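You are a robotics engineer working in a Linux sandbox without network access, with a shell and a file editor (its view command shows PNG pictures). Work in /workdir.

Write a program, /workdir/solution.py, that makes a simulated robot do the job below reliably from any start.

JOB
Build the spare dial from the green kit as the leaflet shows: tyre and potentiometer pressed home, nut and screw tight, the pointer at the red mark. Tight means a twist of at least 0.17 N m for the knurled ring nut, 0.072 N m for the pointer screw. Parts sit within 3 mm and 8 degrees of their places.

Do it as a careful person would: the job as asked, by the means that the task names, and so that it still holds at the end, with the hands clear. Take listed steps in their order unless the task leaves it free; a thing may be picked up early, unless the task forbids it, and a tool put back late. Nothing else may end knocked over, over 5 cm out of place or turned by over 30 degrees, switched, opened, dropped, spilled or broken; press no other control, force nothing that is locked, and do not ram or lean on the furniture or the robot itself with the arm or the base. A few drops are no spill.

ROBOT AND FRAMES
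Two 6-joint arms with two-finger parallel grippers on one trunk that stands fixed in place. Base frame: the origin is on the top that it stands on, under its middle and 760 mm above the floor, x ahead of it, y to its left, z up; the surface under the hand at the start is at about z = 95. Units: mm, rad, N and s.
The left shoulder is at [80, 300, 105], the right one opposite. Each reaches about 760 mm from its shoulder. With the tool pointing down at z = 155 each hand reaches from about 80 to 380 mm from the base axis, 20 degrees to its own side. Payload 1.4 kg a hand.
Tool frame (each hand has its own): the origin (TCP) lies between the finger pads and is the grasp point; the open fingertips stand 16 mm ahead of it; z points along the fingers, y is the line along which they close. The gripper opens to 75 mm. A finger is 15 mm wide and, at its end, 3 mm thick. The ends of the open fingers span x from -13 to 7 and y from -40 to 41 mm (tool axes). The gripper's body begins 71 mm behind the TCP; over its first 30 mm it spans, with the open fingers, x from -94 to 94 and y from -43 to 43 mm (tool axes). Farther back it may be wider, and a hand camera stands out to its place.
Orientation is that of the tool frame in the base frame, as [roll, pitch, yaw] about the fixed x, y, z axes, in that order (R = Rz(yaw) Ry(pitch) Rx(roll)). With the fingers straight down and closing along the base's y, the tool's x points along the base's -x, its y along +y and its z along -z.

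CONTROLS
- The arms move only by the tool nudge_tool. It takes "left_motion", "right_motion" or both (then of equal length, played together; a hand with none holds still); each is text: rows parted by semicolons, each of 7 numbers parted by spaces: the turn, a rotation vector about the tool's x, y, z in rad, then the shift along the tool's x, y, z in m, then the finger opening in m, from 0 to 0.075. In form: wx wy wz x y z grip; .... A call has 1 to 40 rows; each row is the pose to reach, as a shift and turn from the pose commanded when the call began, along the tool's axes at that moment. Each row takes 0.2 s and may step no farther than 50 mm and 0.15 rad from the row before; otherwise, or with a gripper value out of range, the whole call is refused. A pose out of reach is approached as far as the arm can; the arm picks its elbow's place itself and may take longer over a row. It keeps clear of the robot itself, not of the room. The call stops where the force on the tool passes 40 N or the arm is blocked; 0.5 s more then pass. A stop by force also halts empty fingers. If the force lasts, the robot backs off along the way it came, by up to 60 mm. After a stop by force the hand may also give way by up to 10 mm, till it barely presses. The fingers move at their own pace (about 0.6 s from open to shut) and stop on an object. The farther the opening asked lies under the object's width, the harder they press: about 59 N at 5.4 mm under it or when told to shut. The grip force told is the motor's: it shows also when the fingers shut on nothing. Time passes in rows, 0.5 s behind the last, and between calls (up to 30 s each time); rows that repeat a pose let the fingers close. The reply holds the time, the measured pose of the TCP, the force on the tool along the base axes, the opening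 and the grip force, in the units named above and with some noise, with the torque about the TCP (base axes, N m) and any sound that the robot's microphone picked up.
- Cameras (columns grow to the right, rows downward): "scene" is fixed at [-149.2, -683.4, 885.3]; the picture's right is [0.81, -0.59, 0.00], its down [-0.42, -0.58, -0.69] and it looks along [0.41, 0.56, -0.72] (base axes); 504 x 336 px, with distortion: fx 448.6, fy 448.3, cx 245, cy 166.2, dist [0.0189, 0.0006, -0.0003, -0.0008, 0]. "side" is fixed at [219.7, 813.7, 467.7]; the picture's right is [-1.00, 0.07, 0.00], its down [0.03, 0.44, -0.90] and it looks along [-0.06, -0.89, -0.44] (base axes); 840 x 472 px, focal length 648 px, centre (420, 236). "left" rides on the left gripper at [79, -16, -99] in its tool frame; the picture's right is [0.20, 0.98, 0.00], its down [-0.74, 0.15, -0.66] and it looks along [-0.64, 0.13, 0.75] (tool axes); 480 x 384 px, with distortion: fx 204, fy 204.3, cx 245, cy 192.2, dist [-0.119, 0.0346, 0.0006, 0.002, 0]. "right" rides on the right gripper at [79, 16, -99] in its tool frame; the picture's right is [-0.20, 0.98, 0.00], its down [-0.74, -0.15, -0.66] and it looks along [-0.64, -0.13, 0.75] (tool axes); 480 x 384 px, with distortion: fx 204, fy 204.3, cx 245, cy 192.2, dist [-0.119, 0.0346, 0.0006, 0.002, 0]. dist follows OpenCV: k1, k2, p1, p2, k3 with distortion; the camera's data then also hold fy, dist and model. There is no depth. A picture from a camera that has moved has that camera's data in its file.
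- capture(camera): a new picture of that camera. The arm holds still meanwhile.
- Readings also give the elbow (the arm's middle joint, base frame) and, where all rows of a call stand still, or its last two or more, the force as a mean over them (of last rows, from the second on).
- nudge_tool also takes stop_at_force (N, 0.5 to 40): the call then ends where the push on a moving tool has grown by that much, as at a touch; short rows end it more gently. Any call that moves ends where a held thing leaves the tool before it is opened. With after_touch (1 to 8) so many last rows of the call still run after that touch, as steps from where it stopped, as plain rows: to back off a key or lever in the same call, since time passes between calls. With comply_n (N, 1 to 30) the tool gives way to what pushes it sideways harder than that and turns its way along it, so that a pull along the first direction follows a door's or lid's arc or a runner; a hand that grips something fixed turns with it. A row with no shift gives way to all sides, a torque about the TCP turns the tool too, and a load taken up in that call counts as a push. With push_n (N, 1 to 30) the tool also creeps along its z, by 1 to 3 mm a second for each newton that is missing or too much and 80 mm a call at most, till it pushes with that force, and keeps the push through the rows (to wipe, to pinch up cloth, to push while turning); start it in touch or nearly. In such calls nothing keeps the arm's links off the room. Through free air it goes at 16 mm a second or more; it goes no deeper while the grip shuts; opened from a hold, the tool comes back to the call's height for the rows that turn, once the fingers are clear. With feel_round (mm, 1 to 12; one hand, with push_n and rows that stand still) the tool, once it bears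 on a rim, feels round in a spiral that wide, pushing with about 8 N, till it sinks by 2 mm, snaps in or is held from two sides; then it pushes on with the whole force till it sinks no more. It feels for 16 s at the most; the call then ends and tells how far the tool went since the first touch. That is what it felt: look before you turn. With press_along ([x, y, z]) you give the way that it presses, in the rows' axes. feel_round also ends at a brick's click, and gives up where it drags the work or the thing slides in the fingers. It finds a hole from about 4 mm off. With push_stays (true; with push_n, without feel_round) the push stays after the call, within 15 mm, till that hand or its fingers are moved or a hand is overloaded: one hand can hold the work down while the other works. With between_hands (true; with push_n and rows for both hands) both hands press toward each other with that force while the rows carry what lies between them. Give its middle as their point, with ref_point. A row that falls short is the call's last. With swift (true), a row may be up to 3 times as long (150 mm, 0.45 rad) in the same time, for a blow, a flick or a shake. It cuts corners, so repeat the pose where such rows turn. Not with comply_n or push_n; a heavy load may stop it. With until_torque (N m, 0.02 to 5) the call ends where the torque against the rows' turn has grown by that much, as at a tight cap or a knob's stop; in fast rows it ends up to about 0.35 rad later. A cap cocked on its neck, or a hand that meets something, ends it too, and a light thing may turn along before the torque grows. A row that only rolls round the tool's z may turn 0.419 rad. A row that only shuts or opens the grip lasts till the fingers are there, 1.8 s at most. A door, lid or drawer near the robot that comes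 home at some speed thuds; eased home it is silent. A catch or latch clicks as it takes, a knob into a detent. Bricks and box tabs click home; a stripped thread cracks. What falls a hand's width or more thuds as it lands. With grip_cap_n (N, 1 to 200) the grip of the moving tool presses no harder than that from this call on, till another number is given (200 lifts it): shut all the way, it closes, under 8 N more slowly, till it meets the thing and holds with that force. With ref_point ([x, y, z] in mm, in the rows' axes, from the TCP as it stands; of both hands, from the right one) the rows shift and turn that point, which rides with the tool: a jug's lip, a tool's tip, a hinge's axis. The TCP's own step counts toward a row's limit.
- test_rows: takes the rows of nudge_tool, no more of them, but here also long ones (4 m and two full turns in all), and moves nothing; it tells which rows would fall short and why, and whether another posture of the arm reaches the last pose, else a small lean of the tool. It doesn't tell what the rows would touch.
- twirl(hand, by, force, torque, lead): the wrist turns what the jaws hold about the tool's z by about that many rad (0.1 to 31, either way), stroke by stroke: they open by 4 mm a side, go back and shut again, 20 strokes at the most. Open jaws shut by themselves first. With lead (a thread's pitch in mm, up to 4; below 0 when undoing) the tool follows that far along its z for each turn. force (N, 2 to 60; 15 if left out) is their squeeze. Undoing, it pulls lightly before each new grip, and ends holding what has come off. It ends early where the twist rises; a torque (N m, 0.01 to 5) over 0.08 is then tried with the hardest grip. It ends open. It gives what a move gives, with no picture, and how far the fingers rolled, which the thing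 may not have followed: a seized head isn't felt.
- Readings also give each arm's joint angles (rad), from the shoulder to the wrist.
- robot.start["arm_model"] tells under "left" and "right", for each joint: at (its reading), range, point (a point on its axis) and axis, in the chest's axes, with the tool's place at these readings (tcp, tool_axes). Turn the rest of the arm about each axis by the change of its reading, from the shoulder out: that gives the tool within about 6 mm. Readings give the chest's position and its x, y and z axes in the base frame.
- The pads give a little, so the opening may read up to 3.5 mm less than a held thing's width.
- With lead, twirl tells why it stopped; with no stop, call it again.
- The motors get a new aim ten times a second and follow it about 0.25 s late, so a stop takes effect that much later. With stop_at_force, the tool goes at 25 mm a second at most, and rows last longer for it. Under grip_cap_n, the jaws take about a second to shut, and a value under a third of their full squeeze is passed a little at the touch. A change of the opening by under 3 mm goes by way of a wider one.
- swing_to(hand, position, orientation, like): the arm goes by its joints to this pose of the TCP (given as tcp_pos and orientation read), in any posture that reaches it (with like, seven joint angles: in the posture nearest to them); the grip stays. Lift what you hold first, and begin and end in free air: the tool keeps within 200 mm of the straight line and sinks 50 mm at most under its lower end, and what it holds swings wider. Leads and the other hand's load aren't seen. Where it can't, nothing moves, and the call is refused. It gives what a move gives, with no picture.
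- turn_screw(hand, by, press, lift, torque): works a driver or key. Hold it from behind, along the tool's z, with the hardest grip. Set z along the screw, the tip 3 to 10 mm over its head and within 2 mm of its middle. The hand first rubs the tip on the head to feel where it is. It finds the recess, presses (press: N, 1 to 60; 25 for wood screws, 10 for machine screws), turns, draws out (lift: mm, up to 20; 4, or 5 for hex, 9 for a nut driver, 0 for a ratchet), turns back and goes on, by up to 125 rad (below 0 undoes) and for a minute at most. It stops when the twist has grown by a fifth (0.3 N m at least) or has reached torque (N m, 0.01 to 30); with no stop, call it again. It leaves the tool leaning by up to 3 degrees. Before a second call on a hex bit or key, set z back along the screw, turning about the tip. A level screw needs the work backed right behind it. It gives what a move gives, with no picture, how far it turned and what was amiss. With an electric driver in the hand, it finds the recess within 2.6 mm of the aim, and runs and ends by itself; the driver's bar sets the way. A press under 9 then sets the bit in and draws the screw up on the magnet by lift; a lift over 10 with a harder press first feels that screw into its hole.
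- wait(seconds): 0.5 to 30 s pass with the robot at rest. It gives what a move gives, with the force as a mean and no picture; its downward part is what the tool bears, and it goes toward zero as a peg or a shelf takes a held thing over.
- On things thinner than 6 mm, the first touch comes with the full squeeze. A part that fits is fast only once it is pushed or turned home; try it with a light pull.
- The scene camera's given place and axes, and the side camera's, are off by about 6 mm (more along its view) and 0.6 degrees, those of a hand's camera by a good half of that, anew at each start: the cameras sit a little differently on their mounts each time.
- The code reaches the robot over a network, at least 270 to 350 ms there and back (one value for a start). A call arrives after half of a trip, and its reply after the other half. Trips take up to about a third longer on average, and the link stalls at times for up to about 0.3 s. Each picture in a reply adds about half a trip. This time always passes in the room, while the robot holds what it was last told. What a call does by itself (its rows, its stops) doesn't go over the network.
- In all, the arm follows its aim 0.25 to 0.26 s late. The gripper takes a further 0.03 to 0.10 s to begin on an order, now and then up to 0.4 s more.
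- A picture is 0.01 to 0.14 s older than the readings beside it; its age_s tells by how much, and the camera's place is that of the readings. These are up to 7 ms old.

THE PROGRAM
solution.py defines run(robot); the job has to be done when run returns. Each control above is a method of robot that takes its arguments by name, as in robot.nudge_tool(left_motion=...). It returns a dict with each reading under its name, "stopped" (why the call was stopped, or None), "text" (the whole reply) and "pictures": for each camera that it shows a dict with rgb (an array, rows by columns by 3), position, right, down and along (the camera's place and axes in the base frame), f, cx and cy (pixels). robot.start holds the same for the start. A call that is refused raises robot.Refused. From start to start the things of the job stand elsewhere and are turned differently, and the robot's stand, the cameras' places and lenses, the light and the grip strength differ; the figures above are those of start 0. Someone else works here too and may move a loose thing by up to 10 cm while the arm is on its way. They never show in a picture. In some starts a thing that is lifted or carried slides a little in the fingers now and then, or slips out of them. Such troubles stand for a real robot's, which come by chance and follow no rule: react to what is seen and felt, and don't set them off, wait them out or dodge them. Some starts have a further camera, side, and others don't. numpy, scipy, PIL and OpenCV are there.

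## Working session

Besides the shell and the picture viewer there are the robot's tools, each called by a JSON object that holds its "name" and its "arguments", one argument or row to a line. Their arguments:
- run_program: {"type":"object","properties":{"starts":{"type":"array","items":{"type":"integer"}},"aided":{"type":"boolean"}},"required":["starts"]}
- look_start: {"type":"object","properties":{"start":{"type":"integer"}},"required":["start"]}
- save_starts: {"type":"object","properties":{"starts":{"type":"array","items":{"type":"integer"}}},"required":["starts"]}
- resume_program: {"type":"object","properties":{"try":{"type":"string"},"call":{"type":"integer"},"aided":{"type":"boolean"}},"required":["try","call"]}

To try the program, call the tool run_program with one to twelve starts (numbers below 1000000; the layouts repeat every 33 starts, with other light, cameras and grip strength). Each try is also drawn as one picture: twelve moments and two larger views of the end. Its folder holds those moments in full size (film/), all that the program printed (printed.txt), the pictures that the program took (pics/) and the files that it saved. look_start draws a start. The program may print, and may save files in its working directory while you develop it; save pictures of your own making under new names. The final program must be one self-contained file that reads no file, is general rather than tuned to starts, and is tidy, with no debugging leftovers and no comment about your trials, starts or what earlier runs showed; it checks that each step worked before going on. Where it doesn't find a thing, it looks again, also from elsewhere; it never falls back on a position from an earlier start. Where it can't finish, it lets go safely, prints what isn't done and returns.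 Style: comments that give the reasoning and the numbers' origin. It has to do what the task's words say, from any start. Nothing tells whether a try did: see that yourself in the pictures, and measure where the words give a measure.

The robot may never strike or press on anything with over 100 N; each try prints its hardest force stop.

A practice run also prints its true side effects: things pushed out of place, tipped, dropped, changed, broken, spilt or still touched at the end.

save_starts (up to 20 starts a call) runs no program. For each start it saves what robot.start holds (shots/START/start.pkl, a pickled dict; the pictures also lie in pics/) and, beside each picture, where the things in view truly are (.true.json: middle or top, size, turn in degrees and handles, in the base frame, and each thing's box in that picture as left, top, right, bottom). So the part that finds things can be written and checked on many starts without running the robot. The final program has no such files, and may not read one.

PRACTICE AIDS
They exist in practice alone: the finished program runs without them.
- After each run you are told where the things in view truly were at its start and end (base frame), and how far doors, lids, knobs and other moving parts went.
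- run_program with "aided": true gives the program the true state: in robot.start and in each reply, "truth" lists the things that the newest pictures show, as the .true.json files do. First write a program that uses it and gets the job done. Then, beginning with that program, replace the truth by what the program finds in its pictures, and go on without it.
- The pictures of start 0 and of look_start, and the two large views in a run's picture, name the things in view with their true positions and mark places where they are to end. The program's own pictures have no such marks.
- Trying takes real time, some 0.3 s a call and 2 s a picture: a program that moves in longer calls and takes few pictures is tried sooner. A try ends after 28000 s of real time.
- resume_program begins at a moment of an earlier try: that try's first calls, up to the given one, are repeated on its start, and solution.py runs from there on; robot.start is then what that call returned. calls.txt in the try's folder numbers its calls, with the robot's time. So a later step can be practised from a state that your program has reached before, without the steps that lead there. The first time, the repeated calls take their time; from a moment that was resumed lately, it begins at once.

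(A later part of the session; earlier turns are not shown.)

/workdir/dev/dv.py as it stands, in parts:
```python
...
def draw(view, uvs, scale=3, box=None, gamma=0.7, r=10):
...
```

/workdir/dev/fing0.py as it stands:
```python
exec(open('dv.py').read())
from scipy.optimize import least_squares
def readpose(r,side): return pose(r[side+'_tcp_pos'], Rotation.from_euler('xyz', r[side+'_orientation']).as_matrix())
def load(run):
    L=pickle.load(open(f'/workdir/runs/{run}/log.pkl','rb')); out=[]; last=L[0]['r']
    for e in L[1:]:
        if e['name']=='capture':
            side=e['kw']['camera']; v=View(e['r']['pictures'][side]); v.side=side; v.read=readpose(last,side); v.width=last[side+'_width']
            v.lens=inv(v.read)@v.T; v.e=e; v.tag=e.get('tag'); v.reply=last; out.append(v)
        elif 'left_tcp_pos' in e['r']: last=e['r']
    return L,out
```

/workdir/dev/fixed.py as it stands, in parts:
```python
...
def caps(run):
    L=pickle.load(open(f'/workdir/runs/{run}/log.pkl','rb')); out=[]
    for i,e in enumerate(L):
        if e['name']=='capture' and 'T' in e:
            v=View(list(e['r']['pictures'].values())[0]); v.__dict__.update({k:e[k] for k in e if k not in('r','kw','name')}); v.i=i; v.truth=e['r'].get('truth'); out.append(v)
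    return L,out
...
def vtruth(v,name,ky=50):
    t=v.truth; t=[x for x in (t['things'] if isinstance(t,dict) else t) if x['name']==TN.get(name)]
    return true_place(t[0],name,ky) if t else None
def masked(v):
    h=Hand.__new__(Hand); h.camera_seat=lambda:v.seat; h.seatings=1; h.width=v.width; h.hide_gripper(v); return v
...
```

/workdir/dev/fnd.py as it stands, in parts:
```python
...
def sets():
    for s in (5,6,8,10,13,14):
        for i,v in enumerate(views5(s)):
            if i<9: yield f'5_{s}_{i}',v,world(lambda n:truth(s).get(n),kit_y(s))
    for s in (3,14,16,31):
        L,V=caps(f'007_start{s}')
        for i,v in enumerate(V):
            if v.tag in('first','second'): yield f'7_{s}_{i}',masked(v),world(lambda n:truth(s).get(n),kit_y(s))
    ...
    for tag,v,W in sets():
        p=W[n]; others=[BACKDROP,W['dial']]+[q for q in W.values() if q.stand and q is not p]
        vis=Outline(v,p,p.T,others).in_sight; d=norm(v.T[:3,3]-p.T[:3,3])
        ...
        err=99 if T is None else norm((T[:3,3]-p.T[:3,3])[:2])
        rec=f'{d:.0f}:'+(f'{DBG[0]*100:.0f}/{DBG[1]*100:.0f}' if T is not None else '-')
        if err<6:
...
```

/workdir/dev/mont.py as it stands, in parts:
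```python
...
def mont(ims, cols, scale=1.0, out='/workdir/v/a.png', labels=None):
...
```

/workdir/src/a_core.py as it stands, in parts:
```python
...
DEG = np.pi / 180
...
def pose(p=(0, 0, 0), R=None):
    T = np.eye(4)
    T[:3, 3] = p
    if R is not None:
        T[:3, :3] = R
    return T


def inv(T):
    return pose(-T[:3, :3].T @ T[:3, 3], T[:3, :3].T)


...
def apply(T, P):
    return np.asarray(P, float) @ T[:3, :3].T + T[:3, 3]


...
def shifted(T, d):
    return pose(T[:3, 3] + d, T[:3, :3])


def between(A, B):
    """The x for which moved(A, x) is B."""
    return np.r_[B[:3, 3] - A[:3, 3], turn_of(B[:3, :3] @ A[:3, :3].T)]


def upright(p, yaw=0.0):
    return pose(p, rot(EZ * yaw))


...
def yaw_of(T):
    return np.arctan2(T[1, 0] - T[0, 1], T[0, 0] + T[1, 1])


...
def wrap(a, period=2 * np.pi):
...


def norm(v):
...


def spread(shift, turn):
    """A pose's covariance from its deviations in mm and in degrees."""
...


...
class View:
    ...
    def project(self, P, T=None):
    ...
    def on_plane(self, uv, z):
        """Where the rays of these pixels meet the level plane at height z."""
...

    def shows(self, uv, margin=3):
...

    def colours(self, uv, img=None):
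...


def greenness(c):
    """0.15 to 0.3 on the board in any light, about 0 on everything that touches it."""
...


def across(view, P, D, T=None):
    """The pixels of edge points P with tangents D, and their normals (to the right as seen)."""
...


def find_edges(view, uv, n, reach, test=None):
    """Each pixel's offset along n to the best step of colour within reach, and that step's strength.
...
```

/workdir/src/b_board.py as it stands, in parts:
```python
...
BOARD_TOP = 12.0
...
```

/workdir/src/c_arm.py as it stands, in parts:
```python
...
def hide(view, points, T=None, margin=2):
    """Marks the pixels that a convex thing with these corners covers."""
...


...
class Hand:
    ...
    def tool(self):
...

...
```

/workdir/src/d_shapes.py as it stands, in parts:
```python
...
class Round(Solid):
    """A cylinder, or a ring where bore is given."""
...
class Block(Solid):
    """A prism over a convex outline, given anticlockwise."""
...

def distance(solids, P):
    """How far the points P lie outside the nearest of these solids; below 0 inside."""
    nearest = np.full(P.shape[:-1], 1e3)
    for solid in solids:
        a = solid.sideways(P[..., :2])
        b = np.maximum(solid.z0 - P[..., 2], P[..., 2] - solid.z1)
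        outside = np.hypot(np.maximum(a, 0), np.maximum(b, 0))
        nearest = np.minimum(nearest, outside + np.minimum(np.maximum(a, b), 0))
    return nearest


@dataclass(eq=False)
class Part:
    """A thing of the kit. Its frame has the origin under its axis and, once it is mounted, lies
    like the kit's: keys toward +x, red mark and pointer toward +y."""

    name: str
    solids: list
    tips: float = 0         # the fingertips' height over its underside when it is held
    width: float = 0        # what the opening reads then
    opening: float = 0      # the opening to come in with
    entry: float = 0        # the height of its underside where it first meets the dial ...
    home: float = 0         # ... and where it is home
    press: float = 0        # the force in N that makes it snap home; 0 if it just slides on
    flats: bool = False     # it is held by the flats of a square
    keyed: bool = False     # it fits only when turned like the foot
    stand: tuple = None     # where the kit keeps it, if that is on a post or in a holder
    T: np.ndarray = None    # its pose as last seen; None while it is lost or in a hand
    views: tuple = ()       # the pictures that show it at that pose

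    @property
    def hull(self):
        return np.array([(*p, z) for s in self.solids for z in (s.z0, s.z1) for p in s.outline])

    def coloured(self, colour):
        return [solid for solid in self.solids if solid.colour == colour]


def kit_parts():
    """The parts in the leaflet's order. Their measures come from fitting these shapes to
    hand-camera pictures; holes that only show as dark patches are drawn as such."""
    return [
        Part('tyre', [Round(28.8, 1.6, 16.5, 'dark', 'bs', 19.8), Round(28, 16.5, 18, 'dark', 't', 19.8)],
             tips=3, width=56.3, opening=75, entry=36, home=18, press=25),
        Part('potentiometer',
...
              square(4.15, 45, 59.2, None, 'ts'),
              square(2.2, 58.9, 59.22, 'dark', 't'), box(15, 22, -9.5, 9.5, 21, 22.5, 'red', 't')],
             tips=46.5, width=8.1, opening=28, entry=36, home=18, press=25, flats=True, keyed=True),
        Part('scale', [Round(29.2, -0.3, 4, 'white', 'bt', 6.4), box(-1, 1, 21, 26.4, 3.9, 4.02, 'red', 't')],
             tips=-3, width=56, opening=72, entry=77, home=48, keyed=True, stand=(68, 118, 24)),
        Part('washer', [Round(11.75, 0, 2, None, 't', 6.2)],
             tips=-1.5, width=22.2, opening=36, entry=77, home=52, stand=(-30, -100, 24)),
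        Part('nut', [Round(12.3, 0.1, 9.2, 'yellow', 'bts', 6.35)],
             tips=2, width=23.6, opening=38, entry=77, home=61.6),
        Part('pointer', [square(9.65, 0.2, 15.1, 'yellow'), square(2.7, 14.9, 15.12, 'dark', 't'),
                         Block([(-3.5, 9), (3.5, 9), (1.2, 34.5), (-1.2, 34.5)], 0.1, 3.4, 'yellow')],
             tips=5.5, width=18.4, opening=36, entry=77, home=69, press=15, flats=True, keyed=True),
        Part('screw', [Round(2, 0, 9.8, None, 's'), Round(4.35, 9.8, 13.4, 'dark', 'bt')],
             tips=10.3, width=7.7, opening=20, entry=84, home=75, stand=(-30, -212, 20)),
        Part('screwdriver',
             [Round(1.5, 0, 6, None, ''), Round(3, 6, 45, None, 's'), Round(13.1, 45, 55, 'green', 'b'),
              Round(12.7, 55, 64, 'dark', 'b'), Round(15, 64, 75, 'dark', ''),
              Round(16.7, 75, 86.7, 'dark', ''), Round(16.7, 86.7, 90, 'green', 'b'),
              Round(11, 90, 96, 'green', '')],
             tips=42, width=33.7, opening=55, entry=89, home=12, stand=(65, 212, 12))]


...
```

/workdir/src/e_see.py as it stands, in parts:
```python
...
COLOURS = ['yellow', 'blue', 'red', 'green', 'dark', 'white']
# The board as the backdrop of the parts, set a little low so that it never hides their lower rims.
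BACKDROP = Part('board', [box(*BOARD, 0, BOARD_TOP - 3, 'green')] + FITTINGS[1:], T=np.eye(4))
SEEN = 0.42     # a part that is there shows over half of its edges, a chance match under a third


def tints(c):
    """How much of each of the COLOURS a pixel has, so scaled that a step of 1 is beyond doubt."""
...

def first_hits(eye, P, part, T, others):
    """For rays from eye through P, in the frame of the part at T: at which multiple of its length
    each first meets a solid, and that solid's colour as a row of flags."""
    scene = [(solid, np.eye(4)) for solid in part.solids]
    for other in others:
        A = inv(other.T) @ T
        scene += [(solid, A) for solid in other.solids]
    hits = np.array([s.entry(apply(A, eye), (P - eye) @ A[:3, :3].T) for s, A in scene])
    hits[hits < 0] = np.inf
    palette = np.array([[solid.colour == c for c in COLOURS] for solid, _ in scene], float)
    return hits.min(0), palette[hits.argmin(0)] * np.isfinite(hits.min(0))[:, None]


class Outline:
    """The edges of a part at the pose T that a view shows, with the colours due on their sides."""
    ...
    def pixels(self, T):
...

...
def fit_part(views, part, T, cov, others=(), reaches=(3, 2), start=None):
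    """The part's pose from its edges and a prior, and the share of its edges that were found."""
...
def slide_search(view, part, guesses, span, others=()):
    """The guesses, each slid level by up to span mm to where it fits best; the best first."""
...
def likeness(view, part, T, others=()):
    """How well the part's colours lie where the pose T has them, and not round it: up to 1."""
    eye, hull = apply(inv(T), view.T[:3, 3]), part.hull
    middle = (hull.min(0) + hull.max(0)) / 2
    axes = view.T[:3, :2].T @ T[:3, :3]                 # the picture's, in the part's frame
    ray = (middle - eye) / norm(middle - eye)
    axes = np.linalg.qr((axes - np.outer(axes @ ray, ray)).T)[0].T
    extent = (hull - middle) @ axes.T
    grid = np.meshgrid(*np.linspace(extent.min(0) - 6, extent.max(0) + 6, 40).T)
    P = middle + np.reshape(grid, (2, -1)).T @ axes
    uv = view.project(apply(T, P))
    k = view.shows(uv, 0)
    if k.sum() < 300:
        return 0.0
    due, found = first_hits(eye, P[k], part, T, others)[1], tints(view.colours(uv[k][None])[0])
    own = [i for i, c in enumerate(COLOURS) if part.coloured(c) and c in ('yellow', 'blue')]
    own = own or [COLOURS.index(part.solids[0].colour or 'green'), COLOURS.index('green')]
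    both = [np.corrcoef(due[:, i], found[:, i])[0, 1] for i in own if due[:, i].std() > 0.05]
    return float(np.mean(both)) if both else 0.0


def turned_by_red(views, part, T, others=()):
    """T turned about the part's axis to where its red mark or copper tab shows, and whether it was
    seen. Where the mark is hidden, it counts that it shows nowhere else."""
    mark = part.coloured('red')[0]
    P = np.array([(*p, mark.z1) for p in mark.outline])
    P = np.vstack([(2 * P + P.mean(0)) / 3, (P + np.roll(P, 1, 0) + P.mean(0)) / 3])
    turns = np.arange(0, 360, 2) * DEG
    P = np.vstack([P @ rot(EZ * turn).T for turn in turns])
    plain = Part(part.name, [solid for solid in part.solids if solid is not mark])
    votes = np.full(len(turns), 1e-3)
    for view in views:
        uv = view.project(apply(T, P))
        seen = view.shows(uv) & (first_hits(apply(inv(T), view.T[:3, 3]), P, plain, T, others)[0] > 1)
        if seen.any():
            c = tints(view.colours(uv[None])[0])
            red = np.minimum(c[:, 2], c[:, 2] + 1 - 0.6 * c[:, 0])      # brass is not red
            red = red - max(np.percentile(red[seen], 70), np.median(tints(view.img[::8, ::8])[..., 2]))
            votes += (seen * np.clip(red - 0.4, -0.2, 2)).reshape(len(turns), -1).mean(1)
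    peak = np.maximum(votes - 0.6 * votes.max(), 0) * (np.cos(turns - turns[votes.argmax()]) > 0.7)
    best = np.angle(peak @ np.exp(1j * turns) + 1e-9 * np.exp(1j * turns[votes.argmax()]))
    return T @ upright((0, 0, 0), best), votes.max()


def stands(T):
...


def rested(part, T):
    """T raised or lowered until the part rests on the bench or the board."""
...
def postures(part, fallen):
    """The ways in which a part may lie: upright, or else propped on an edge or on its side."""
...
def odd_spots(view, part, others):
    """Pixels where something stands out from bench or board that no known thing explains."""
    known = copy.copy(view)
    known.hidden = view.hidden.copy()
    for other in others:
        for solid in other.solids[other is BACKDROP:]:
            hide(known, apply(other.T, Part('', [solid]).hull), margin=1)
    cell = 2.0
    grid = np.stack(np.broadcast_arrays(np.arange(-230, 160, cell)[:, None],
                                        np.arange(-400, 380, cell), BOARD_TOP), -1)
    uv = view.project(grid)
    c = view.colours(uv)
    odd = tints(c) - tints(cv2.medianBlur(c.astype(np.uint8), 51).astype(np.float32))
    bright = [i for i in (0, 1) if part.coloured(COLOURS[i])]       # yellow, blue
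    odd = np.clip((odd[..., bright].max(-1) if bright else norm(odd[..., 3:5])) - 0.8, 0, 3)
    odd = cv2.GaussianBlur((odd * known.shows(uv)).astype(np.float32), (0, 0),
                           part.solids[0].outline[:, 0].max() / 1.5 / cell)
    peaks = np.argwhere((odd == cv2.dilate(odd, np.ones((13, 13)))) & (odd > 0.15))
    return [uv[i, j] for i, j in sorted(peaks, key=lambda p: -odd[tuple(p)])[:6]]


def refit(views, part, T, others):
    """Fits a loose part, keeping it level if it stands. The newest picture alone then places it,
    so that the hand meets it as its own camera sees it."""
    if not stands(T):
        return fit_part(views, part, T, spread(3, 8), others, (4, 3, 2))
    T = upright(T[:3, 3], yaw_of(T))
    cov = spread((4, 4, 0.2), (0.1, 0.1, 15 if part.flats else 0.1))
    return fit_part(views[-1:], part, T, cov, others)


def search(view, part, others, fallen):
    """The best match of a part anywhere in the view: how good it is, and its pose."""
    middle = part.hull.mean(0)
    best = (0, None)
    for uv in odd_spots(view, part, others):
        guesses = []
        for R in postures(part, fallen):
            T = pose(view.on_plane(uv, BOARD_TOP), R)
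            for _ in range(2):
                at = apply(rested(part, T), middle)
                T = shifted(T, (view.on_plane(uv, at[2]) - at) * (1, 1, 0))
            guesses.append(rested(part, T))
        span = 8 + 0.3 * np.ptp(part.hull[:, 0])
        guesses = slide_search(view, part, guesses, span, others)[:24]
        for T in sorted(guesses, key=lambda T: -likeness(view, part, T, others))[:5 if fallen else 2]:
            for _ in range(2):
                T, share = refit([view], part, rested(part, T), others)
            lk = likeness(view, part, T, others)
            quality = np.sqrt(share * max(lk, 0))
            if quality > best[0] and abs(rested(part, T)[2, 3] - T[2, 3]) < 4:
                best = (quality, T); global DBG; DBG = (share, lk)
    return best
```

```bash
cd /workdir; python3 - <<'E'
s=open('src/d_shapes.py').read()
s=s.replace("""[Round(15.9, 0.8, 22.3, None, 'b'), Round(16, 22.3, 29.6, 'blue', 'bt'),
              Round(5.8, 29.6, 45, 'yellow', 'bs'), square""","""[Round(15.9, 0.8, 22.3, None, 'b'), Round(16, 22.3, 29, 'blue', 'b'),
              Round(16, 29, 29.7, None, 't'), Round(5.8, 29.7, 45, 'yellow', 'bs'),
              square""")
open('src/d_shapes.py','w').write(s)
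E
cd dev; cat > t.py <<'E'
exec(open('fixed.py').read())
W={p.name:p for p in kit_parts()}
for s in (14,16,3,31):
    L,V=caps(f'007_start{s}')
    for n,p in W.items():
        out=[]
        for v in V:
            if v.tag in [n+' '+x for x in('gripped','lifted','over','entry2','in')]:
                masked(v); tr=vtruth(v,n); v.T=v.seat; mid=np.array([0,0,p.tips+3.])
                C=v.hold@pose(mid)
                T,sh=fit_part([v],p,v.hold,spread((2,.4,3),(.3,1,1)),(),(4,3,2))
                d=apply(T,mid)-apply(v.hold,mid); e=between(v.hold,T)[3:]/DEG
                t=(apply(inv(v.tool)@tr,mid)-apply(v.hold,mid)) if tr is not None else np.zeros(3)*np.nan
                out.append('%4.1f %4.1f(%4.1f %4.1f)%4.1f %2.0f/%2.0f'%(d[0],d[2],t[0],t[2],e[1],sh*100,likeness(v,p,T)*100))
        print(s,n[:6].ljust(6),' |'.join(out))
E
python3 fnd.py potentiometer > /tmp/a.txt & python3 t.py; wait; cat /tmp/a.txt
```

```text
14 tyre   -0.5  0.9(-0.0  0.0)-0.5 81/64 |-0.5  1.0(-0.2 -0.0)-0.5 81/63 |-0.5  1.0(-0.2  0.2)-0.7 82/79 |-0.5  1.0( 0.3  0.6)-0.7 78/77 |-0.5  1.0( 0.5  0.4)-0.1 75/56
14 potent  0.2 -0.2(-0.2 -0.0)-0.7 64/62 | 0.3 -0.6(-0.6 -0.8)-0.7 73/61 | 0.2  3.1(-0.1  4.1)-0.9 77/61 | 0.4  2.7(-0.8  4.0)-1.0 74/61 | 0.8  1.8(-0.2  3.9)-0.5 60/60
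14 scale   0.4 -0.2(-0.0 -1.2)-0.2 79/68 | 0.4 -0.2(-0.1 -0.5)-0.2 73/60 | 0.4 -0.3( 0.8  0.3)-0.1 74/46 | 0.4 -0.3( 0.3  0.1) 0.1 78/51 | 0.4 -0.1( 0.7  0.4) 0.2 58/43
14 washer  0.5 -0.8( 1.0 -0.3) 0.3 85/ 0 | 0.2  0.1( 1.2  0.3) 0.2 90/ 0 | 1.2 -0.8( 0.7  0.3)-0.1 81/ 0 | 0.9 -0.5( 1.2  0.7)-0.1 76/ 0 |-0.2  1.1( 1.2  0.5)-0.0 56/ 0
14 nut     0.0 -0.7( 0.3 -0.5)-0.3 95/93 |-0.1 -0.4( 0.5 -0.5)-0.2 95/95 |-0.2 -0.4(-0.7  0.8)-0.1 98/90 |-0.1 -0.5(-0.5  0.2)-0.2 97/89 |-0.2 -0.4(-0.3 -0.0) 0.1 74/74
14 pointe  0.3  1.0( 0.5  0.1) 0.1 87/92 | 0.2  1.2( 0.7 -0.1) 0.2 87/92 |-0.1  1.6( 0.5  0.5) 0.2 68/82 |-0.2  1.6( 0.4  0.4) 0.1 60/83 |-0.0  1.3( 0.5  1.3) 0.2 76/88
14 screw   0.2  0.3(-0.1 -0.1)-0.0 10/ 0 | 0.3  0.3(-0.5 -0.2)-0.0 15/ 0 | 0.4  0.5(-0.3  0.9)-0.0  5/ 0 | 0.3  0.6(-0.2  0.9)-0.0  5/ 0 | 0.4  0.8(-0.3  0.5) 0.0 15/ 0
14 screwd -1.5 -2.4( nan  nan) 0.8 38/68 |-2.0 -2.2( nan  nan) 0.5 40/64 | 0.1 -0.6( nan  nan)-0.1 24/61 |-0.7 -2.2( nan  nan) 0.3 37/73
16 tyre   -0.5  1.6( 0.1  0.2)-0.7 78/55 |-0.5  1.7(-0.4  1.1)-0.7 82/66 |-0.4  1.6( 0.5  0.8)-0.6 77/79 |-0.4  1.6( 0.4  0.9)-0.8 80/75 |-0.3  1.5( 0.4  0.7)-0.0 77/55
16 potent -1.3  0.2(-1.1 -0.3)-0.0 74/63 |-1.4  0.5(-1.4  0.1)-0.1 78/60 |-1.1  0.9(-1.2  0.4)-0.6 69/52 |-0.9  0.7(-1.1  0.7)-0.7 71/56 |-0.4 -0.5(-0.7  0.4)-1.0 61/59
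16 scale  -0.5 -0.1( 0.3 -0.0)-0.5 85/82 |-0.6  0.0(-0.2  0.5)-0.4 88/79 |-0.5 -0.2(-0.5  0.9)-0.4 80/80 |-0.5 -0.1(-0.2  0.6)-0.4 83/81 |-0.3 -0.4( 0.4 -0.3)-0.1 66/71
16 washer -1.4  0.8(-0.1 -0.1) 0.2 77/ 0 |-0.4  0.0( 0.5  0.5) 0.0 90/ 0 | 0.5 -1.0(-0.4  0.3)-0.1 80/ 0 | 0.3 -0.9(-0.8  0.6)-0.1 90/ 0 |-0.3 -0.0(-0.9  0.7)-0.1 59/ 0
16 nut    -0.2 -0.3( 0.1 -0.1)-0.5 100/93 |-0.2 -0.2( 0.1  0.0)-0.1 100/95 |-0.3 -0.1(-0.6  0.9)-0.1 90/92 |-0.2 -0.4(-0.5  1.3) 0.1 94/90 |-0.3  1.7(-1.2  1.3) 0.3 70/73
16 pointe -0.3  0.1(-1.1  0.3) 0.1 87/91 | 0.2 -0.5(-0.7  2.3) 0.1 86/90 | 0.1 -0.2(-0.1  0.2)-0.1 63/78 | 0.2 -0.3( 0.8 -0.2) 0.1 59/80 | 0.0 -0.3( 0.4  1.0) 0.3 75/82
16 screw   0.1  0.3(-0.0  0.1)-0.0 15/ 0 |-0.1  0.1( 0.5 -0.2) 0.0  5/ 0 |-0.3  0.1(-0.4  1.0) 0.0 15/ 0 |-0.2  0.2(-0.2  0.9) 0.0 15/ 0 |-0.7 -1.0(-0.1  0.5) 0.0 10/ 0
16 screwd -1.7 -3.3( nan  nan) 0.8 53/69 | 0.3  0.6( nan  nan)-0.1 18/42 |-0.5 -0.6( nan  nan) 0.0 19/68 |-1.2 -2.7( nan  nan) 0.4 43/76
3 tyre   -0.8  0.9(-0.2  0.1)-0.4 75/62 |-0.9  1.1(-0.4 -0.1)-0.4 73/61 |-0.8  1.1(-0.1  0.9)-0.5 81/79 |-0.9  1.2(-0.1  0.2)-0.8 83/76 |-0.8  1.0(-0.6  0.3) 1.0 75/57
3 potent -0.7 -0.1(-0.1 -1.0)-0.2 78/59 |-0.8  0.2(-0.1 -0.2)-0.2 67/58 |-0.4 -0.2(-0.8 -0.6)-0.5 72/58 |-0.3 -0.6(-0.3 -0.5)-0.6 75/58 |-0.3 -0.8(-1.2 -0.3)-0.5 74/58
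3 scale  -0.5 -1.1(-0.3  0.0)-0.5 85/83 |-0.4 -1.2( 0.1 -0.4)-0.4 84/77 |-0.5 -1.1(-0.5  0.0)-0.4 77/75 |-0.6 -1.0(-0.2 -0.1)-0.4 79/77 |-0.6 -0.9(-0.3  1.1)-0.1 81/82
3 washer -2.0  0.7(-0.4 -2.1) 0.2 44/ 0 |-1.3  1.5(-0.5 -2.4) 0.5 24/ 0 | 0.7  0.7(-1.4 -2.1)-0.0 40/ 0 | 1.1  1.4(-1.2 -1.9)-0.0 46/ 0 |-1.0 -2.2(-0.9 -1.1)-0.1 65/ 0
3 nut    -0.3 -0.6(-0.1 -0.0)-0.4 97/92 |-0.7  0.1(-0.0  0.2) 0.1 90/93 |-0.4 -0.3(-0.1  0.1) 0.1 87/91 |-0.6 -0.0(-1.1  0.2) 0.0 84/86 |-0.2 -0.4(-0.4  0.5) 0.3 64/67
3 pointe  0.1 -0.3(-0.3  0.2) 0.0 89/91 | 0.1 -0.2(-0.4 -0.5) 0.0 87/91 | 0.1 -0.2(-0.0  0.3) 0.0 63/78 |-0.2  0.2(-0.2  0.2)-0.1 67/78 | 0.2 -0.4(-0.4 -0.1) 0.1 78/82
3 screw  -0.2 -0.7(-1.0  0.1) 0.0 15/ 0 |-1.3 -1.5(-1.3  0.7) 0.1 10/ 0 |-0.1 -0.7(-1.1  0.7) 0.0 15/ 0 |-0.2 -0.8(-1.1  0.7) 0.0 15/ 0 |-0.2 -0.3(-1.2  0.5) 0.0  5/ 0
3 screwd -2.0 -2.0( nan  nan) 0.6 35/68 |-1.9 -1.4( nan  nan) 0.5 43/64 | 1.3  1.8( nan  nan)-0.4 21/47 |-1.9 -1.9( nan  nan) 0.7 48/71
31 tyre   -0.9  1.2(-0.6  0.0)-0.5 80/65 |-1.0  1.4(-0.1  0.0)-0.5 81/67 |-1.0  1.6(-0.4  0.7)-1.1 84/83 |-0.9  1.5(-0.3  0.4)-1.0 83/80 |-0.7  1.1(-0.6  0.4) 0.3 79/59
31 potent -1.2 -1.4(-0.6 -1.0)-0.3 56/62 |-1.2 -1.1(-0.9 -0.1)-0.6 73/54 |-1.5 -0.1(-1.7 -1.1)-0.3 66/59 |-1.0 -1.1(-1.9 -0.7)-0.6 75/58 |-0.3 -2.2(-1.0 -1.2)-0.9 57/60
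31 scale   0.5 -0.0(-0.1 -0.2)-0.1 76/70 | 0.6 -0.1(-0.1  0.6) 0.0 70/63 | 0.4  0.2( 0.6  0.4) 0.0 63/47 | 0.5 -0.1( 0.9  0.7)-0.1 74/55 | 0.7 -0.4( 0.1  0.7)-0.1 55/47
31 washer -1.2  1.0( 0.3  0.1) 0.1 70/ 0 |-0.1 -0.1( 0.2  0.4) 0.1 68/ 0 | 0.9 -1.2(-0.4  1.0)-0.1 76/ 0 | 1.0 -1.2(-0.1  1.4)-0.1 79/ 0 | 0.0  0.2( 0.5  0.3)-0.0 46/ 0
31 nut    -0.4 -0.5( 0.1 -0.4)-0.4 98/95 |-0.5 -0.5(-0.6 -0.5)-0.3 100/95 |-0.5 -0.2(-0.8  0.4) 0.1 77/92 |-0.4 -0.4( 0.0  0.2)-0.0 90/89 | 0.1 -1.4(-0.5 -1.1)-0.5 67/71
31 pointe 
31 screw  
31 screwd 
potentiometer 104 s
 good 261:56/42:1(1.2) 196:59/45:1(1.4) 197:53/44:-0(1.5) 304:68/59:-21(0.0) 199:54/44:4(1.6) 198:60/47:-1(1.3) 262:53/45:-0(0.7) 196:62/50:0(0.9) 198:54/43:0(1.3) 310:66/59:2(1.0) 262:69/42:1(1.2) 198:65/48:1(1.5) 194:52/47:-4(1.0) 261:71/37:1(1.2) 196:52/42:1(1.4) 196:62/45:1(1.1) 194:62/52:1(1.1) 197:61/48:0(1.7) 559:38/46:-4(0.0) 286:64/60:19(0.2) 280:63/66:17(0.0) 593:64/49:-13(0.0) 309:70/64:89(0.0) 590:45/46:50(0.0) 315:63/58:-6(0.3) 607:58/49:11(0.0) 341:59/53:5(0.0) 
 BAD 5_6_6 263:29/15:e85 5_14_6 263:26/16:e150 
 absent 5_10_1 317:43/78 7_16_3 319:41/81
```

```bash
cd /workdir/dev; cat > t.py <<'E'
exec(open('fixed.py').read())
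p=kit_parts()[-1]; ims=[]
L,V=caps('007_start14'); L,V2=caps('007_start31')
for v in [v for v in V if v.tag in('screwdriver near','screwdriver lifted','screwdriver entry2','potentiometer near')]+[v for v in V2 if v.tag in('tyre round','scale round')]:
    T=v.tool@v.hold if v.tag.split()[1] in('lifted','entry2') else upright((65,212,12))
    o=Outline(v,p,T); uv,n=o.pixels(T); c=v.project(apply(T,(0,0,62))); R=int(12000/norm(v.T[:3,3]-apply(T,(0,0,62)))*.8); c=np.clip(c,R,v.size-R)
    ims.append(cv2.resize(draw(v,[uv],5,(*(c-R),*(c+R)),gamma=.55,r=24),(500,500),interpolation=cv2.INTER_AREA))
mont(ims,3)
E
python3 t.py
```

```text
(no output)
```

View /workdir/v/a.png

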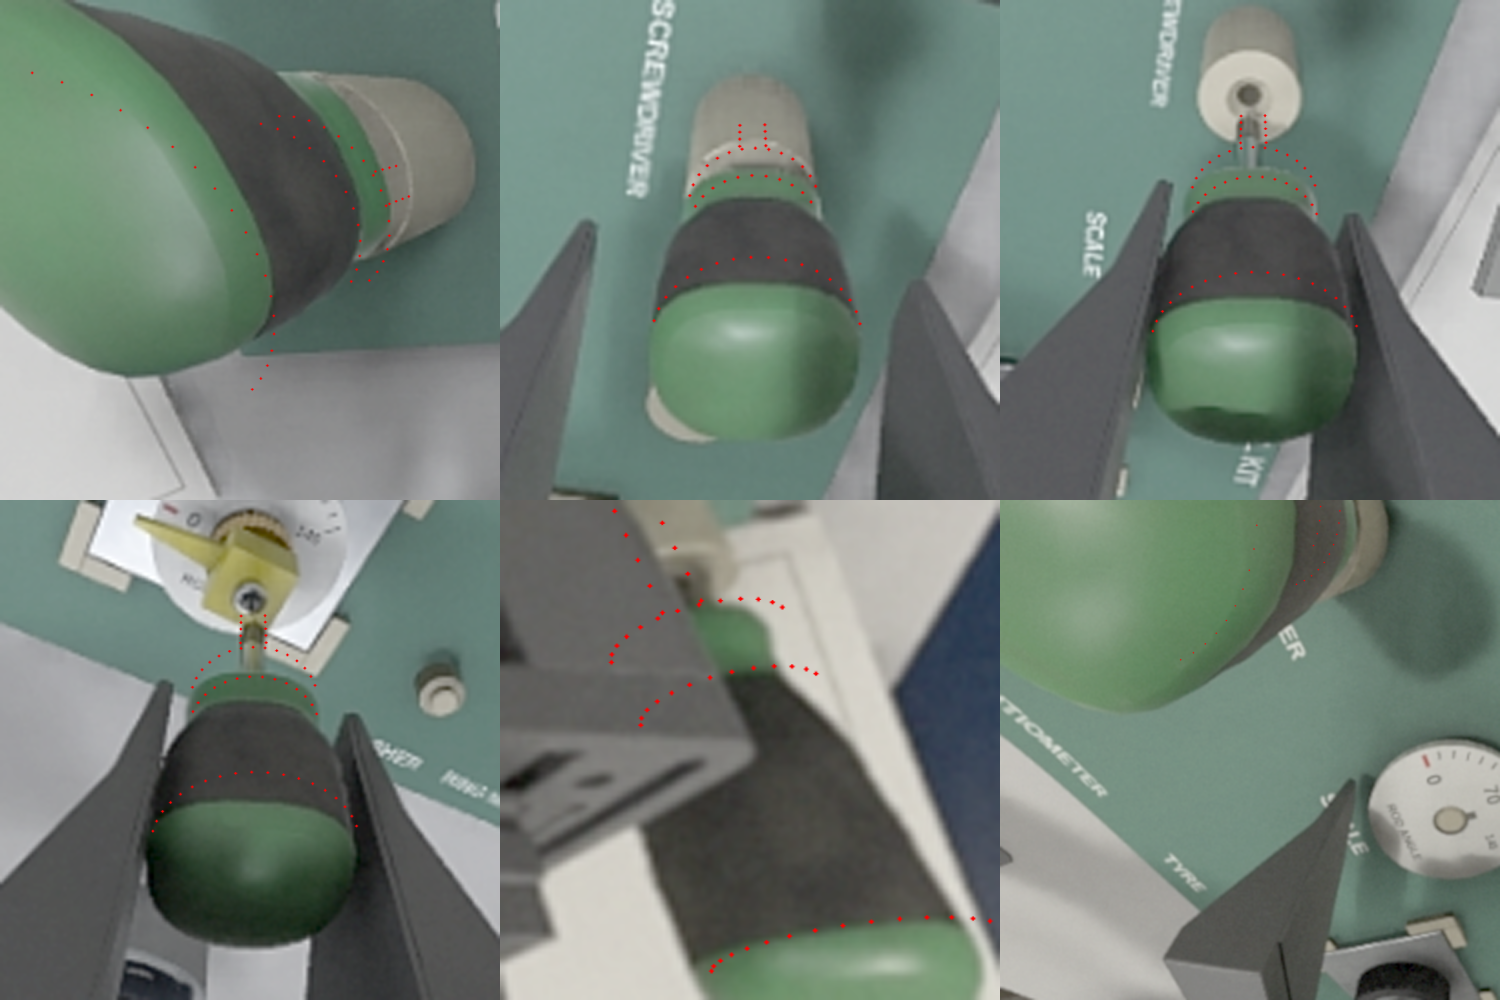

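```bash
cd /workdir/dev; cat > t.py <<'E'
exec(open('fixed.py').read())
VV=[]
for run in ('007_start14','007_start16','007_start31','007_start3'):
    L,V=caps(run)
    for v in V:
        if v.located and not (v.tag.startswith('screwdriver') and v.tag.split()[1] not in('hover','near','round')):
            masked(v); uv=v.project(np.array([(65,212,70.),(65,212,98.)]))
            if v.shows(uv,5).all() and norm(v.T[:3,3]-(65,212,80))<220: VV.append(v)
print(len(VV),sorted(round(np.arctan2(v.T[1,3]-212,v.T[0,3]-65)/DEG) for v in VV))
def rim(x,t):
    a,b,n,z=x; c,s=np.cos(t),np.sin(t); r=(np.abs(c/a)**n+np.abs(s/b)**n)**(-1/n); return np.c_[65+r*c,212+r*s,z+0*t]
for name,x,test in (('cap',[16.7,13,2.4,98.5],lambda a,b:(greenness(a)-greenness(b)>.05)&(a.sum(-1)>b.sum(-1))),
    ('neck',[12.5,9.5,2.4,67],lambda a,b:(greenness(b)-greenness(a)>.05)&(b.sum(-1)>a.sum(-1))),('collar',[13,10,2.4,57],lambda a,b:greenness(a)-greenness(b)>.05)):
    x=np.array(x,float)
    for reach in (7,5,3,2,2):
        M=[]
        for v in VV:
            t=np.arctan2(v.T[1,3]-212,v.T[0,3]-65)+np.linspace(-60,60,17)*DEG; P=rim(x,t); D=rim(x,t+.01)-P; D/=norm(D)[:,None]
            uv,n=across(v,P,D); c=v.project(np.array([65,212,x[3]+10])); n*=np.sign(((uv-c)*n).sum(1))[:,None]
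            o,st=find_edges(v,uv,n,reach,test); k=(st>0)&v.shows(uv); M.append((v,t[k],(uv+o[:,None]*n)[k],n[k]))
        f=lambda x:np.concatenate([((v.project(rim(x,t))-uv)*n).sum(1) for v,t,uv,n in M]+[[(x[2]-2.4)*2]])
        r=least_squares(f,x,loss='cauchy',f_scale=.5); x=r.x
    print(name,x,len(r.fun),np.median(np.abs(r.fun)))
E
python3 t.py
```

```text
47 [-180, -172, -172, -172, -172, -171, -170, -169, -168, -168, -167, -164, -164, -164, -164, -164, -163, -163, -163, -156, -142, -141, -141, -141, -141, -132, -132, -132, -131, -131, -129, -129, -128, 101, 101, 101, 102, 103, 103, 104, 104, 105, 175, 175, 176, 176, 176]
cap [17.35 12.11  1.93 99.  ] 389 0.4612819605154428
neck [12.95  8.46  9.9  67.23] 360 0.34906725862521365
collar [12.78  9.57  1.63 56.27] 490 0.5887283824567724
```

```bash
cd /workdir; python3 - <<'E'
s=open('src/d_shapes.py').read()
s=s.replace('''def distance(solids, P):''','''def oval(half, *rest):
    """A cross-section of the driver's handle, which is 0.72 times as thick as it is wide."""
    angles = (np.arange(14) + 0.5) * np.pi / 7
    return Block(np.c_[np.cos(angles), 0.72 * np.sin(angles)] * half * 1.02, *rest)


def distance(solids, P):''')
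s=s.replace("    flats: bool = False     # it is held by the flats of a square\n","    flats: tuple = ()       # the headings, in degrees, at which the pads meet flat sides\n")
s=s.replace("press=25, flats=True, keyed=True","press=25, flats=SQUARE, keyed=True").replace("press=15, flats=True, keyed=True","press=15, flats=SQUARE, keyed=True")
s=s.replace("@dataclass(eq=False)","SQUARE = (0, 90, 180, 270)\n\n\n@dataclass(eq=False)")
a=s.index("             [Round(1.5, 0, 6"); b=s.index("FOOT = ")
s=s[:a]+'''             [Round(1.5, 0, 6, None, ''), Round(2.5, 6, 44.5, None, 's'), oval(12.8, 44.5, 55, 'green', 'b'),
              oval(12.9, 55, 64, 'dark', 'b'), oval(15.3, 64, 75, 'dark', ''),
              oval(17, 75, 87, 'dark', ''), oval(17.1, 87, 90, 'green', 'b'), oval(12, 90, 96, 'green', '')],
             tips=44, width=24.3, opening=46, entry=89, home=12, flats=(0, 180), stand=(65, 212, 12))]


'''+s[b:]
open('src/d_shapes.py','w').write(s)

s=open('src/e_see.py').read()
s=s.replace("SEEN = 0.42     # a part that is there shows over half of its edges, a chance match under a third\n","")
a=s.index("    due, found = first_hits(eye, P[k]"); b=s.index("def turned_by_red")
s=s[:a]+'''    due = first_hits(eye, P[k], part, T, others)[1]
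    found = tints(view.colours(uv[k][None])[0]) - colour_cast(view)
    found[:, :2] = np.clip(found[:, :2] - 0.8, 0, 1.5)  # yellow and blue are there or not
    own = [i for i in (0, 1) if part.coloured(COLOURS[i])]
    own = own or [i for i in (3, 4, 5) if (i == 3 or part.coloured(COLOURS[i])) and due[:, i].std() > 0.1]
    fits = [np.mean((due[:, i] - due[:, i].mean()) * found[:, i])
            / (due[:, i].std() * found[:, i].std() + 1e-3) for i in own]
    return max(np.mean(fits or 0.6), 0)


'''+s[b:]
s=s.replace('''def first_hits(''','''def colour_cast(view):
    """The tints of grey in this picture: nearly all that is not green in it is grey."""
    c = view.img[::6, ::6].reshape(-1, 3)
    return np.median(tints(c[greenness(c) <= np.percentile(greenness(c), 40)]), 0)


def first_hits(''')
s=s.replace("max(np.percentile(red[seen], 70), np.median(tints(view.img[::8, ::8])[..., 2]))","max(np.percentile(red[seen], 70), colour_cast(view)[2])")
a=s.index("def refit(")
s=s[:a]+'''def refit(views, part, T, others):
    """Fits a loose part from near T. Returns how well the newest view bears it out, up to 1, and
    the pose. One that stands is kept level and placed by the newest picture alone, so that the
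    hand meets it as its own camera sees it."""
    if stands(T):
        cov = spread((4, 4, 0.2), (0.1, 0.1, 15 if part.flats else 0.1))
        T, share = fit_part(views[-1:], part, upright(T[:3, 3], yaw_of(T)), cov, others)
    else:
        T, share = fit_part(views, part, T, spread(3, 8), others, (4, 3, 2))
    return np.sqrt(share * likeness(views[-1], part, T, others)), T


def search(view, part, others, fallen):
    """The best match of a part anywhere on the bench in this view, given as by refit."""
    middle = part.hull.mean(0)
    best = (0, None)
    for uv in odd_spots(view, part, others):
        guesses = []
        for R in postures(part, fallen):
            T = pose(view.on_plane(uv, BOARD_TOP), R)
            for _ in range(2):
                at = apply(rested(part, T), middle)
                T = shifted(T, (view.on_plane(uv, at[2]) - at) * (1, 1, 0))
            guesses.append(rested(part, T))
        span = 8 + 0.3 * np.ptp(part.hull[:, 0])
        guesses = slide_search(view, part, guesses, span, others)[:24]
        for T in sorted(guesses, key=lambda T: -likeness(view, part, T, others))[:5 if fallen else 2]:
            for _ in range(2):
                quality, T = refit([view], part, rested(part, T), others)
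            if quality > best[0] and abs(rested(part, T)[2, 3] - T[2, 3]) < 4:
                best = (quality, T)
    return best
'''
s=s.replace("    return [uv[i, j] for i, j in sorted(peaks, key=lambda p: -odd[tuple(p)])[:6]]","    peaks = [(i, j) for i, j in peaks if norm(grid[i, j] - view.T[:3, 3]) < FAR]\n    return [uv[p] for p in sorted(peaks, key=lambda p: -odd[p])[:5]]")
s=s.replace("T=np.eye(4))\n","T=np.eye(4))\nFAR = 420       # mm from the camera; beyond, a nut has too few pixels to be told from a pointer\n",1)
open('src/e_see.py','w').write(s)
f=open('dev/fnd.py').read()
f=f.replace("(f'{DBG[0]*100:.0f}/{DBG[1]*100:.0f}' if T is not None else '-')","f'{sh*100:.0f}'").replace("if q.stand and q is not p]","if q is not p and q.name!='dial' and (q.stand or list(W).index(q.name) in {'tyre':(),'nut':(0,),'potentiometer':(0,4),'pointer':(0,1,4)}[n])]").replace("sh>.4","sh>.5")
open('dev/fnd.py','w').write(f)
E
cd dev; cat > t.py <<'E'
exec(open('fixed.py').read())
W={p.name:p for p in kit_parts()}; R={n:[[],[]] for n in W}
for s in (14,16,3,31):
    L,V=caps(f'007_start{s}')
    for n,p in W.items():
        for v in V:
            if v.tag in [n+' '+x for x in('hover','near','round','lifted')]:
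                masked(v); T=upright(p.stand) if p.stand else vtruth(v,n)
                if v.tag.endswith('lifted'):
                    if not p.stand: continue
                    hide(v,apply(v.tool@v.hold,p.hull))
                T0=T; g=slide_search(v,p,[T],6,[BACKDROP])
                if not g: continue
                q,T=refit([v],p,g[0],[BACKDROP]); x=''
                if p.coloured('red'): T,vote=turned_by_red([v],p,T,[BACKDROP]); x=f'({vote:.1f})'
                R[n][v.tag.endswith('lifted')].append(f'{q*100:.0f}/{norm(T[:3,3]-T0[:3,3]):.1f}'+(f'/{wrap(yaw_of(T)-yaw_of(T0))/DEG:.0f}' if p.keyed else '')+x)
for n in R: print(n,*R[n][0],' EMPTY',*R[n][1])
p=W['screwdriver']
for s in (14,16,3):
    L,V=caps(f'007_start{s}')
    for v in V:
        if v.tag in ['screwdriver '+x for x in('gripped','lifted','over','entry2')]:
            masked(v); v.T=v.seat; T,sh=fit_part([v],p,v.hold,spread((2,.4,3),(.3,1,1)),(),(4,3,2)); print(between(v.hold,T)[:3],round(sh,2),end=' ')
    print()
E
python3 fnd.py potentiometer tyre > /tmp/a.txt & python3 t.py; python3 fnd.py pointer; wait; cat /tmp/a.txt
```

```text
tyre 77/0.3 75/0.2 74/0.2 79/0.3 71/0.4 64/0.4 81/0.3 74/0.4 69/0.4 70/0.4 76/0.3 76/0.4 71/0.4  EMPTY
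potentiometer 65/0.5/-7(0.4) 69/0.9/-17(0.2) 74/1.0/-21(0.1) 68/1.0/-5(0.3) 74/0.8/-11(0.2) 78/0.9/-20(0.1) 67/0.3/-5(0.1) 68/0.3/-6(0.1) 66/0.3/-15(0.1) 58/0.8/-3(0.1) 63/1.2/-15(0.1) 64/2.0/-20(0.1)  EMPTY
scale 86/1.0/0(1.1) 91/1.1/0(1.1) 91/1.0/0(1.1) 87/0.6/0(0.6) 85/0.6/0(0.7) 88/0.5/-1(0.8) 86/0.7/1(0.7) 85/0.6/0(0.8) 89/0.6/-1(0.9) 87/0.6/1(0.8) 85/1.0/1(0.8) 85/0.8/1(0.9)  EMPTY 20/5.8/0(0.0) 7/5.7/0(0.0) 21/7.1/-0(0.0) 23/6.1/0(0.0)
washer 86/0.5 87/0.7 83/0.3 74/0.2 81/0.5 80/0.4 73/0.7 65/0.6 57/0.4 87/0.8 85/0.7 77/0.4  EMPTY 55/5.0 53/4.7 59/4.6 52/4.9
nut 91/0.7 92/0.8 89/0.9 93/4.7 91/0.2 91/0.3 92/0.4 92/0.3 89/0.4 91/0.5 90/0.5 92/1.0 93/1.1 93/1.3  EMPTY
pointer 89/0.4/-0 87/0.3/-0 85/0.3/-0 89/0.5/-0 88/0.9/0 88/1.0/1 83/0.3/0 82/0.3/0 86/0.2/0 49/7.9/4  EMPTY
screw 58/0.4 50/0.7 60/0.7 49/0.6 43/0.6 53/0.7 37/1.3 48/1.5 45/3.2  EMPTY 25/1.2 21/1.2 23/1.2
screwdriver 68/0.6 66/0.4 69/0.5 70/0.6 67/0.6 69/0.5 67/0.4 67/0.9 72/0.8  EMPTY 15/3.1 13/3.7 0/5.9
[-0.38  0.06 -0.67] 0.57 [-1.07 -0.15 -0.23] 0.53 [-1.98  0.07 -0.62] 0.57 [-1.47  0.26 -1.07] 0.65 
[-1.17  0.1  -0.52] 0.54 [-1.35  0.12 -0.68] 0.57 [-1.32  0.19 -0.73] 0.54 [-1.31  0.18 -0.86] 0.67 
[-0.55  0.04 -0.45] 0.55 [-0.61 -0.   -0.31] 0.45 [-0.67 -0.05 -0.13] 0.57 [-0.73 -0.04 -0.14] 0.54 
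pointer 82 s
 good 361:79:4 285:80:0 285:51:177 380:86:-3 286:86:-2 285:85:-2 286:88:-2 285:86:-2 430:69:155 343:70:176 343:76:174 230:79:4 310:60:-25 317:80:-1 317:82:-93 387:78:1 266:85:1 265:82:1 358:74:-3 271:75:-3 369:80:-0 360:78:2 393:78:1 336:74:1 325:80:1 280:82:1 322:86:-1 245:88:-0 292:72:0 245:91:1 
 BAD 
 absent 5_5_4 285:50 7_14_1 268:53
potentiometer 90 s
 good 196:58:1(1.4) 197:53:0(1.5) 304:75:-21(0.0) 199:55:4(1.6) 198:61:-1(1.3) 196:65:0(0.8) 310:77:2(1.0) 262:63:1(1.2) 198:62:1(1.5) 196:61:1(1.1) 197:65:0(1.7) 286:75:18(0.1) 280:73:2(0.0) 309:79:89(0.0) 315:72:-6(0.3) 341:64:6(0.0) 
 BAD 5_5_6 261:14:e88 5_6_6 263:16:e85 5_8_6 262:15:e101 5_8_8 198:10:e77 5_10_8 194:22:e176 5_13_6 261:14:e82 5_13_7 196:16:e78 5_14_6 263:15:e96 5_14_7 194:15:e97 
 absent
tyre 20 s
 good 220:75 293:50 285:82 260:81 233:83 228:38 229:42 286:82 231:74 240:83 257:73 196:72 232:78 262:78 228:78 216:43 216:44 288:74 237:49 251:77 226:81 214:53 214:48 214:45 214:42 300:78 248:76 224:79 280:75 224:61 266:80 225:79 216:79 263:84 231:83 258:80 227:76 
 BAD 
 absent 5_5_7 243:51 5_6_8 269:55 5_13_8 289:64
```

```bash
cd /workdir/dev; cat > t.py <<'E'
__name__='x'; exec(open('fnd.py').read())
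ims=[]
for tag,v,W in sets():
    if tag in('5_13_6','5_13_7','5_8_8','5_6_6','5_10_8','5_14_7'):
        p=W['potentiometer']; others=[BACKDROP,W['dial']]+[q for q in W.values() if q.stand]
        sp=odd_spots(v,p,others); c=v.project(apply(p.T,(0,0,30))); c=np.clip(c,50,v.size-50)
        print(tag,[np.round(s-v.project(apply(p.T,(0,0,35)))) for s in sp], refit([v],p,p.T,others)[0], colour_cast(v)[:3])
        ims.append(draw(v,[np.array(sp).reshape(-1,2),Outline(v,p,p.T,others).pixels(p.T)[0]],4,(*(c-50),*(c+50)),r=20))
mont(ims,3)
E
python3 t.py
```

```text
5_6_6 [array([35., 80.]), array([38., 39.]), array([24., 69.]), array([89.,  7.]), array([67.,  1.])] 0.42037437896971114 [ 0.53 -0.4   0.31]
5_8_8 [array([110.,  -0.]), array([128., -79.]), array([168.,  -5.]), array([ 30., 103.]), array([ 80., -69.])] 0.61837650425825 [ 0.63 -0.54  0.22]
5_10_8 [array([-178.,   68.]), array([114.,   3.]), array([133., -86.]), array([172., -10.]), array([ 24., 117.])] 0.6676502305234161 [ 0.21 -0.23 -0.03]
5_13_6 [array([14., 73.]), array([41., 86.]), array([28., 36.]), array([63., 42.]), array([80.,  8.])] 0.5232773351917028 [ 0.62 -0.55  0.17]
5_13_7 [array([28., 94.]), array([32., 46.]), array([85., 38.]), array([103.,   7.]), array([73., -0.])] 0.5568103061502798 [ 0.61 -0.54  0.16]
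5_14_7 [array([43., 89.]), array([44., 39.]), array([23., 77.]), array([82., 55.]), array([111.,   5.])] 0.6196196749737397 [-0.14  0.11 -0.05]
```

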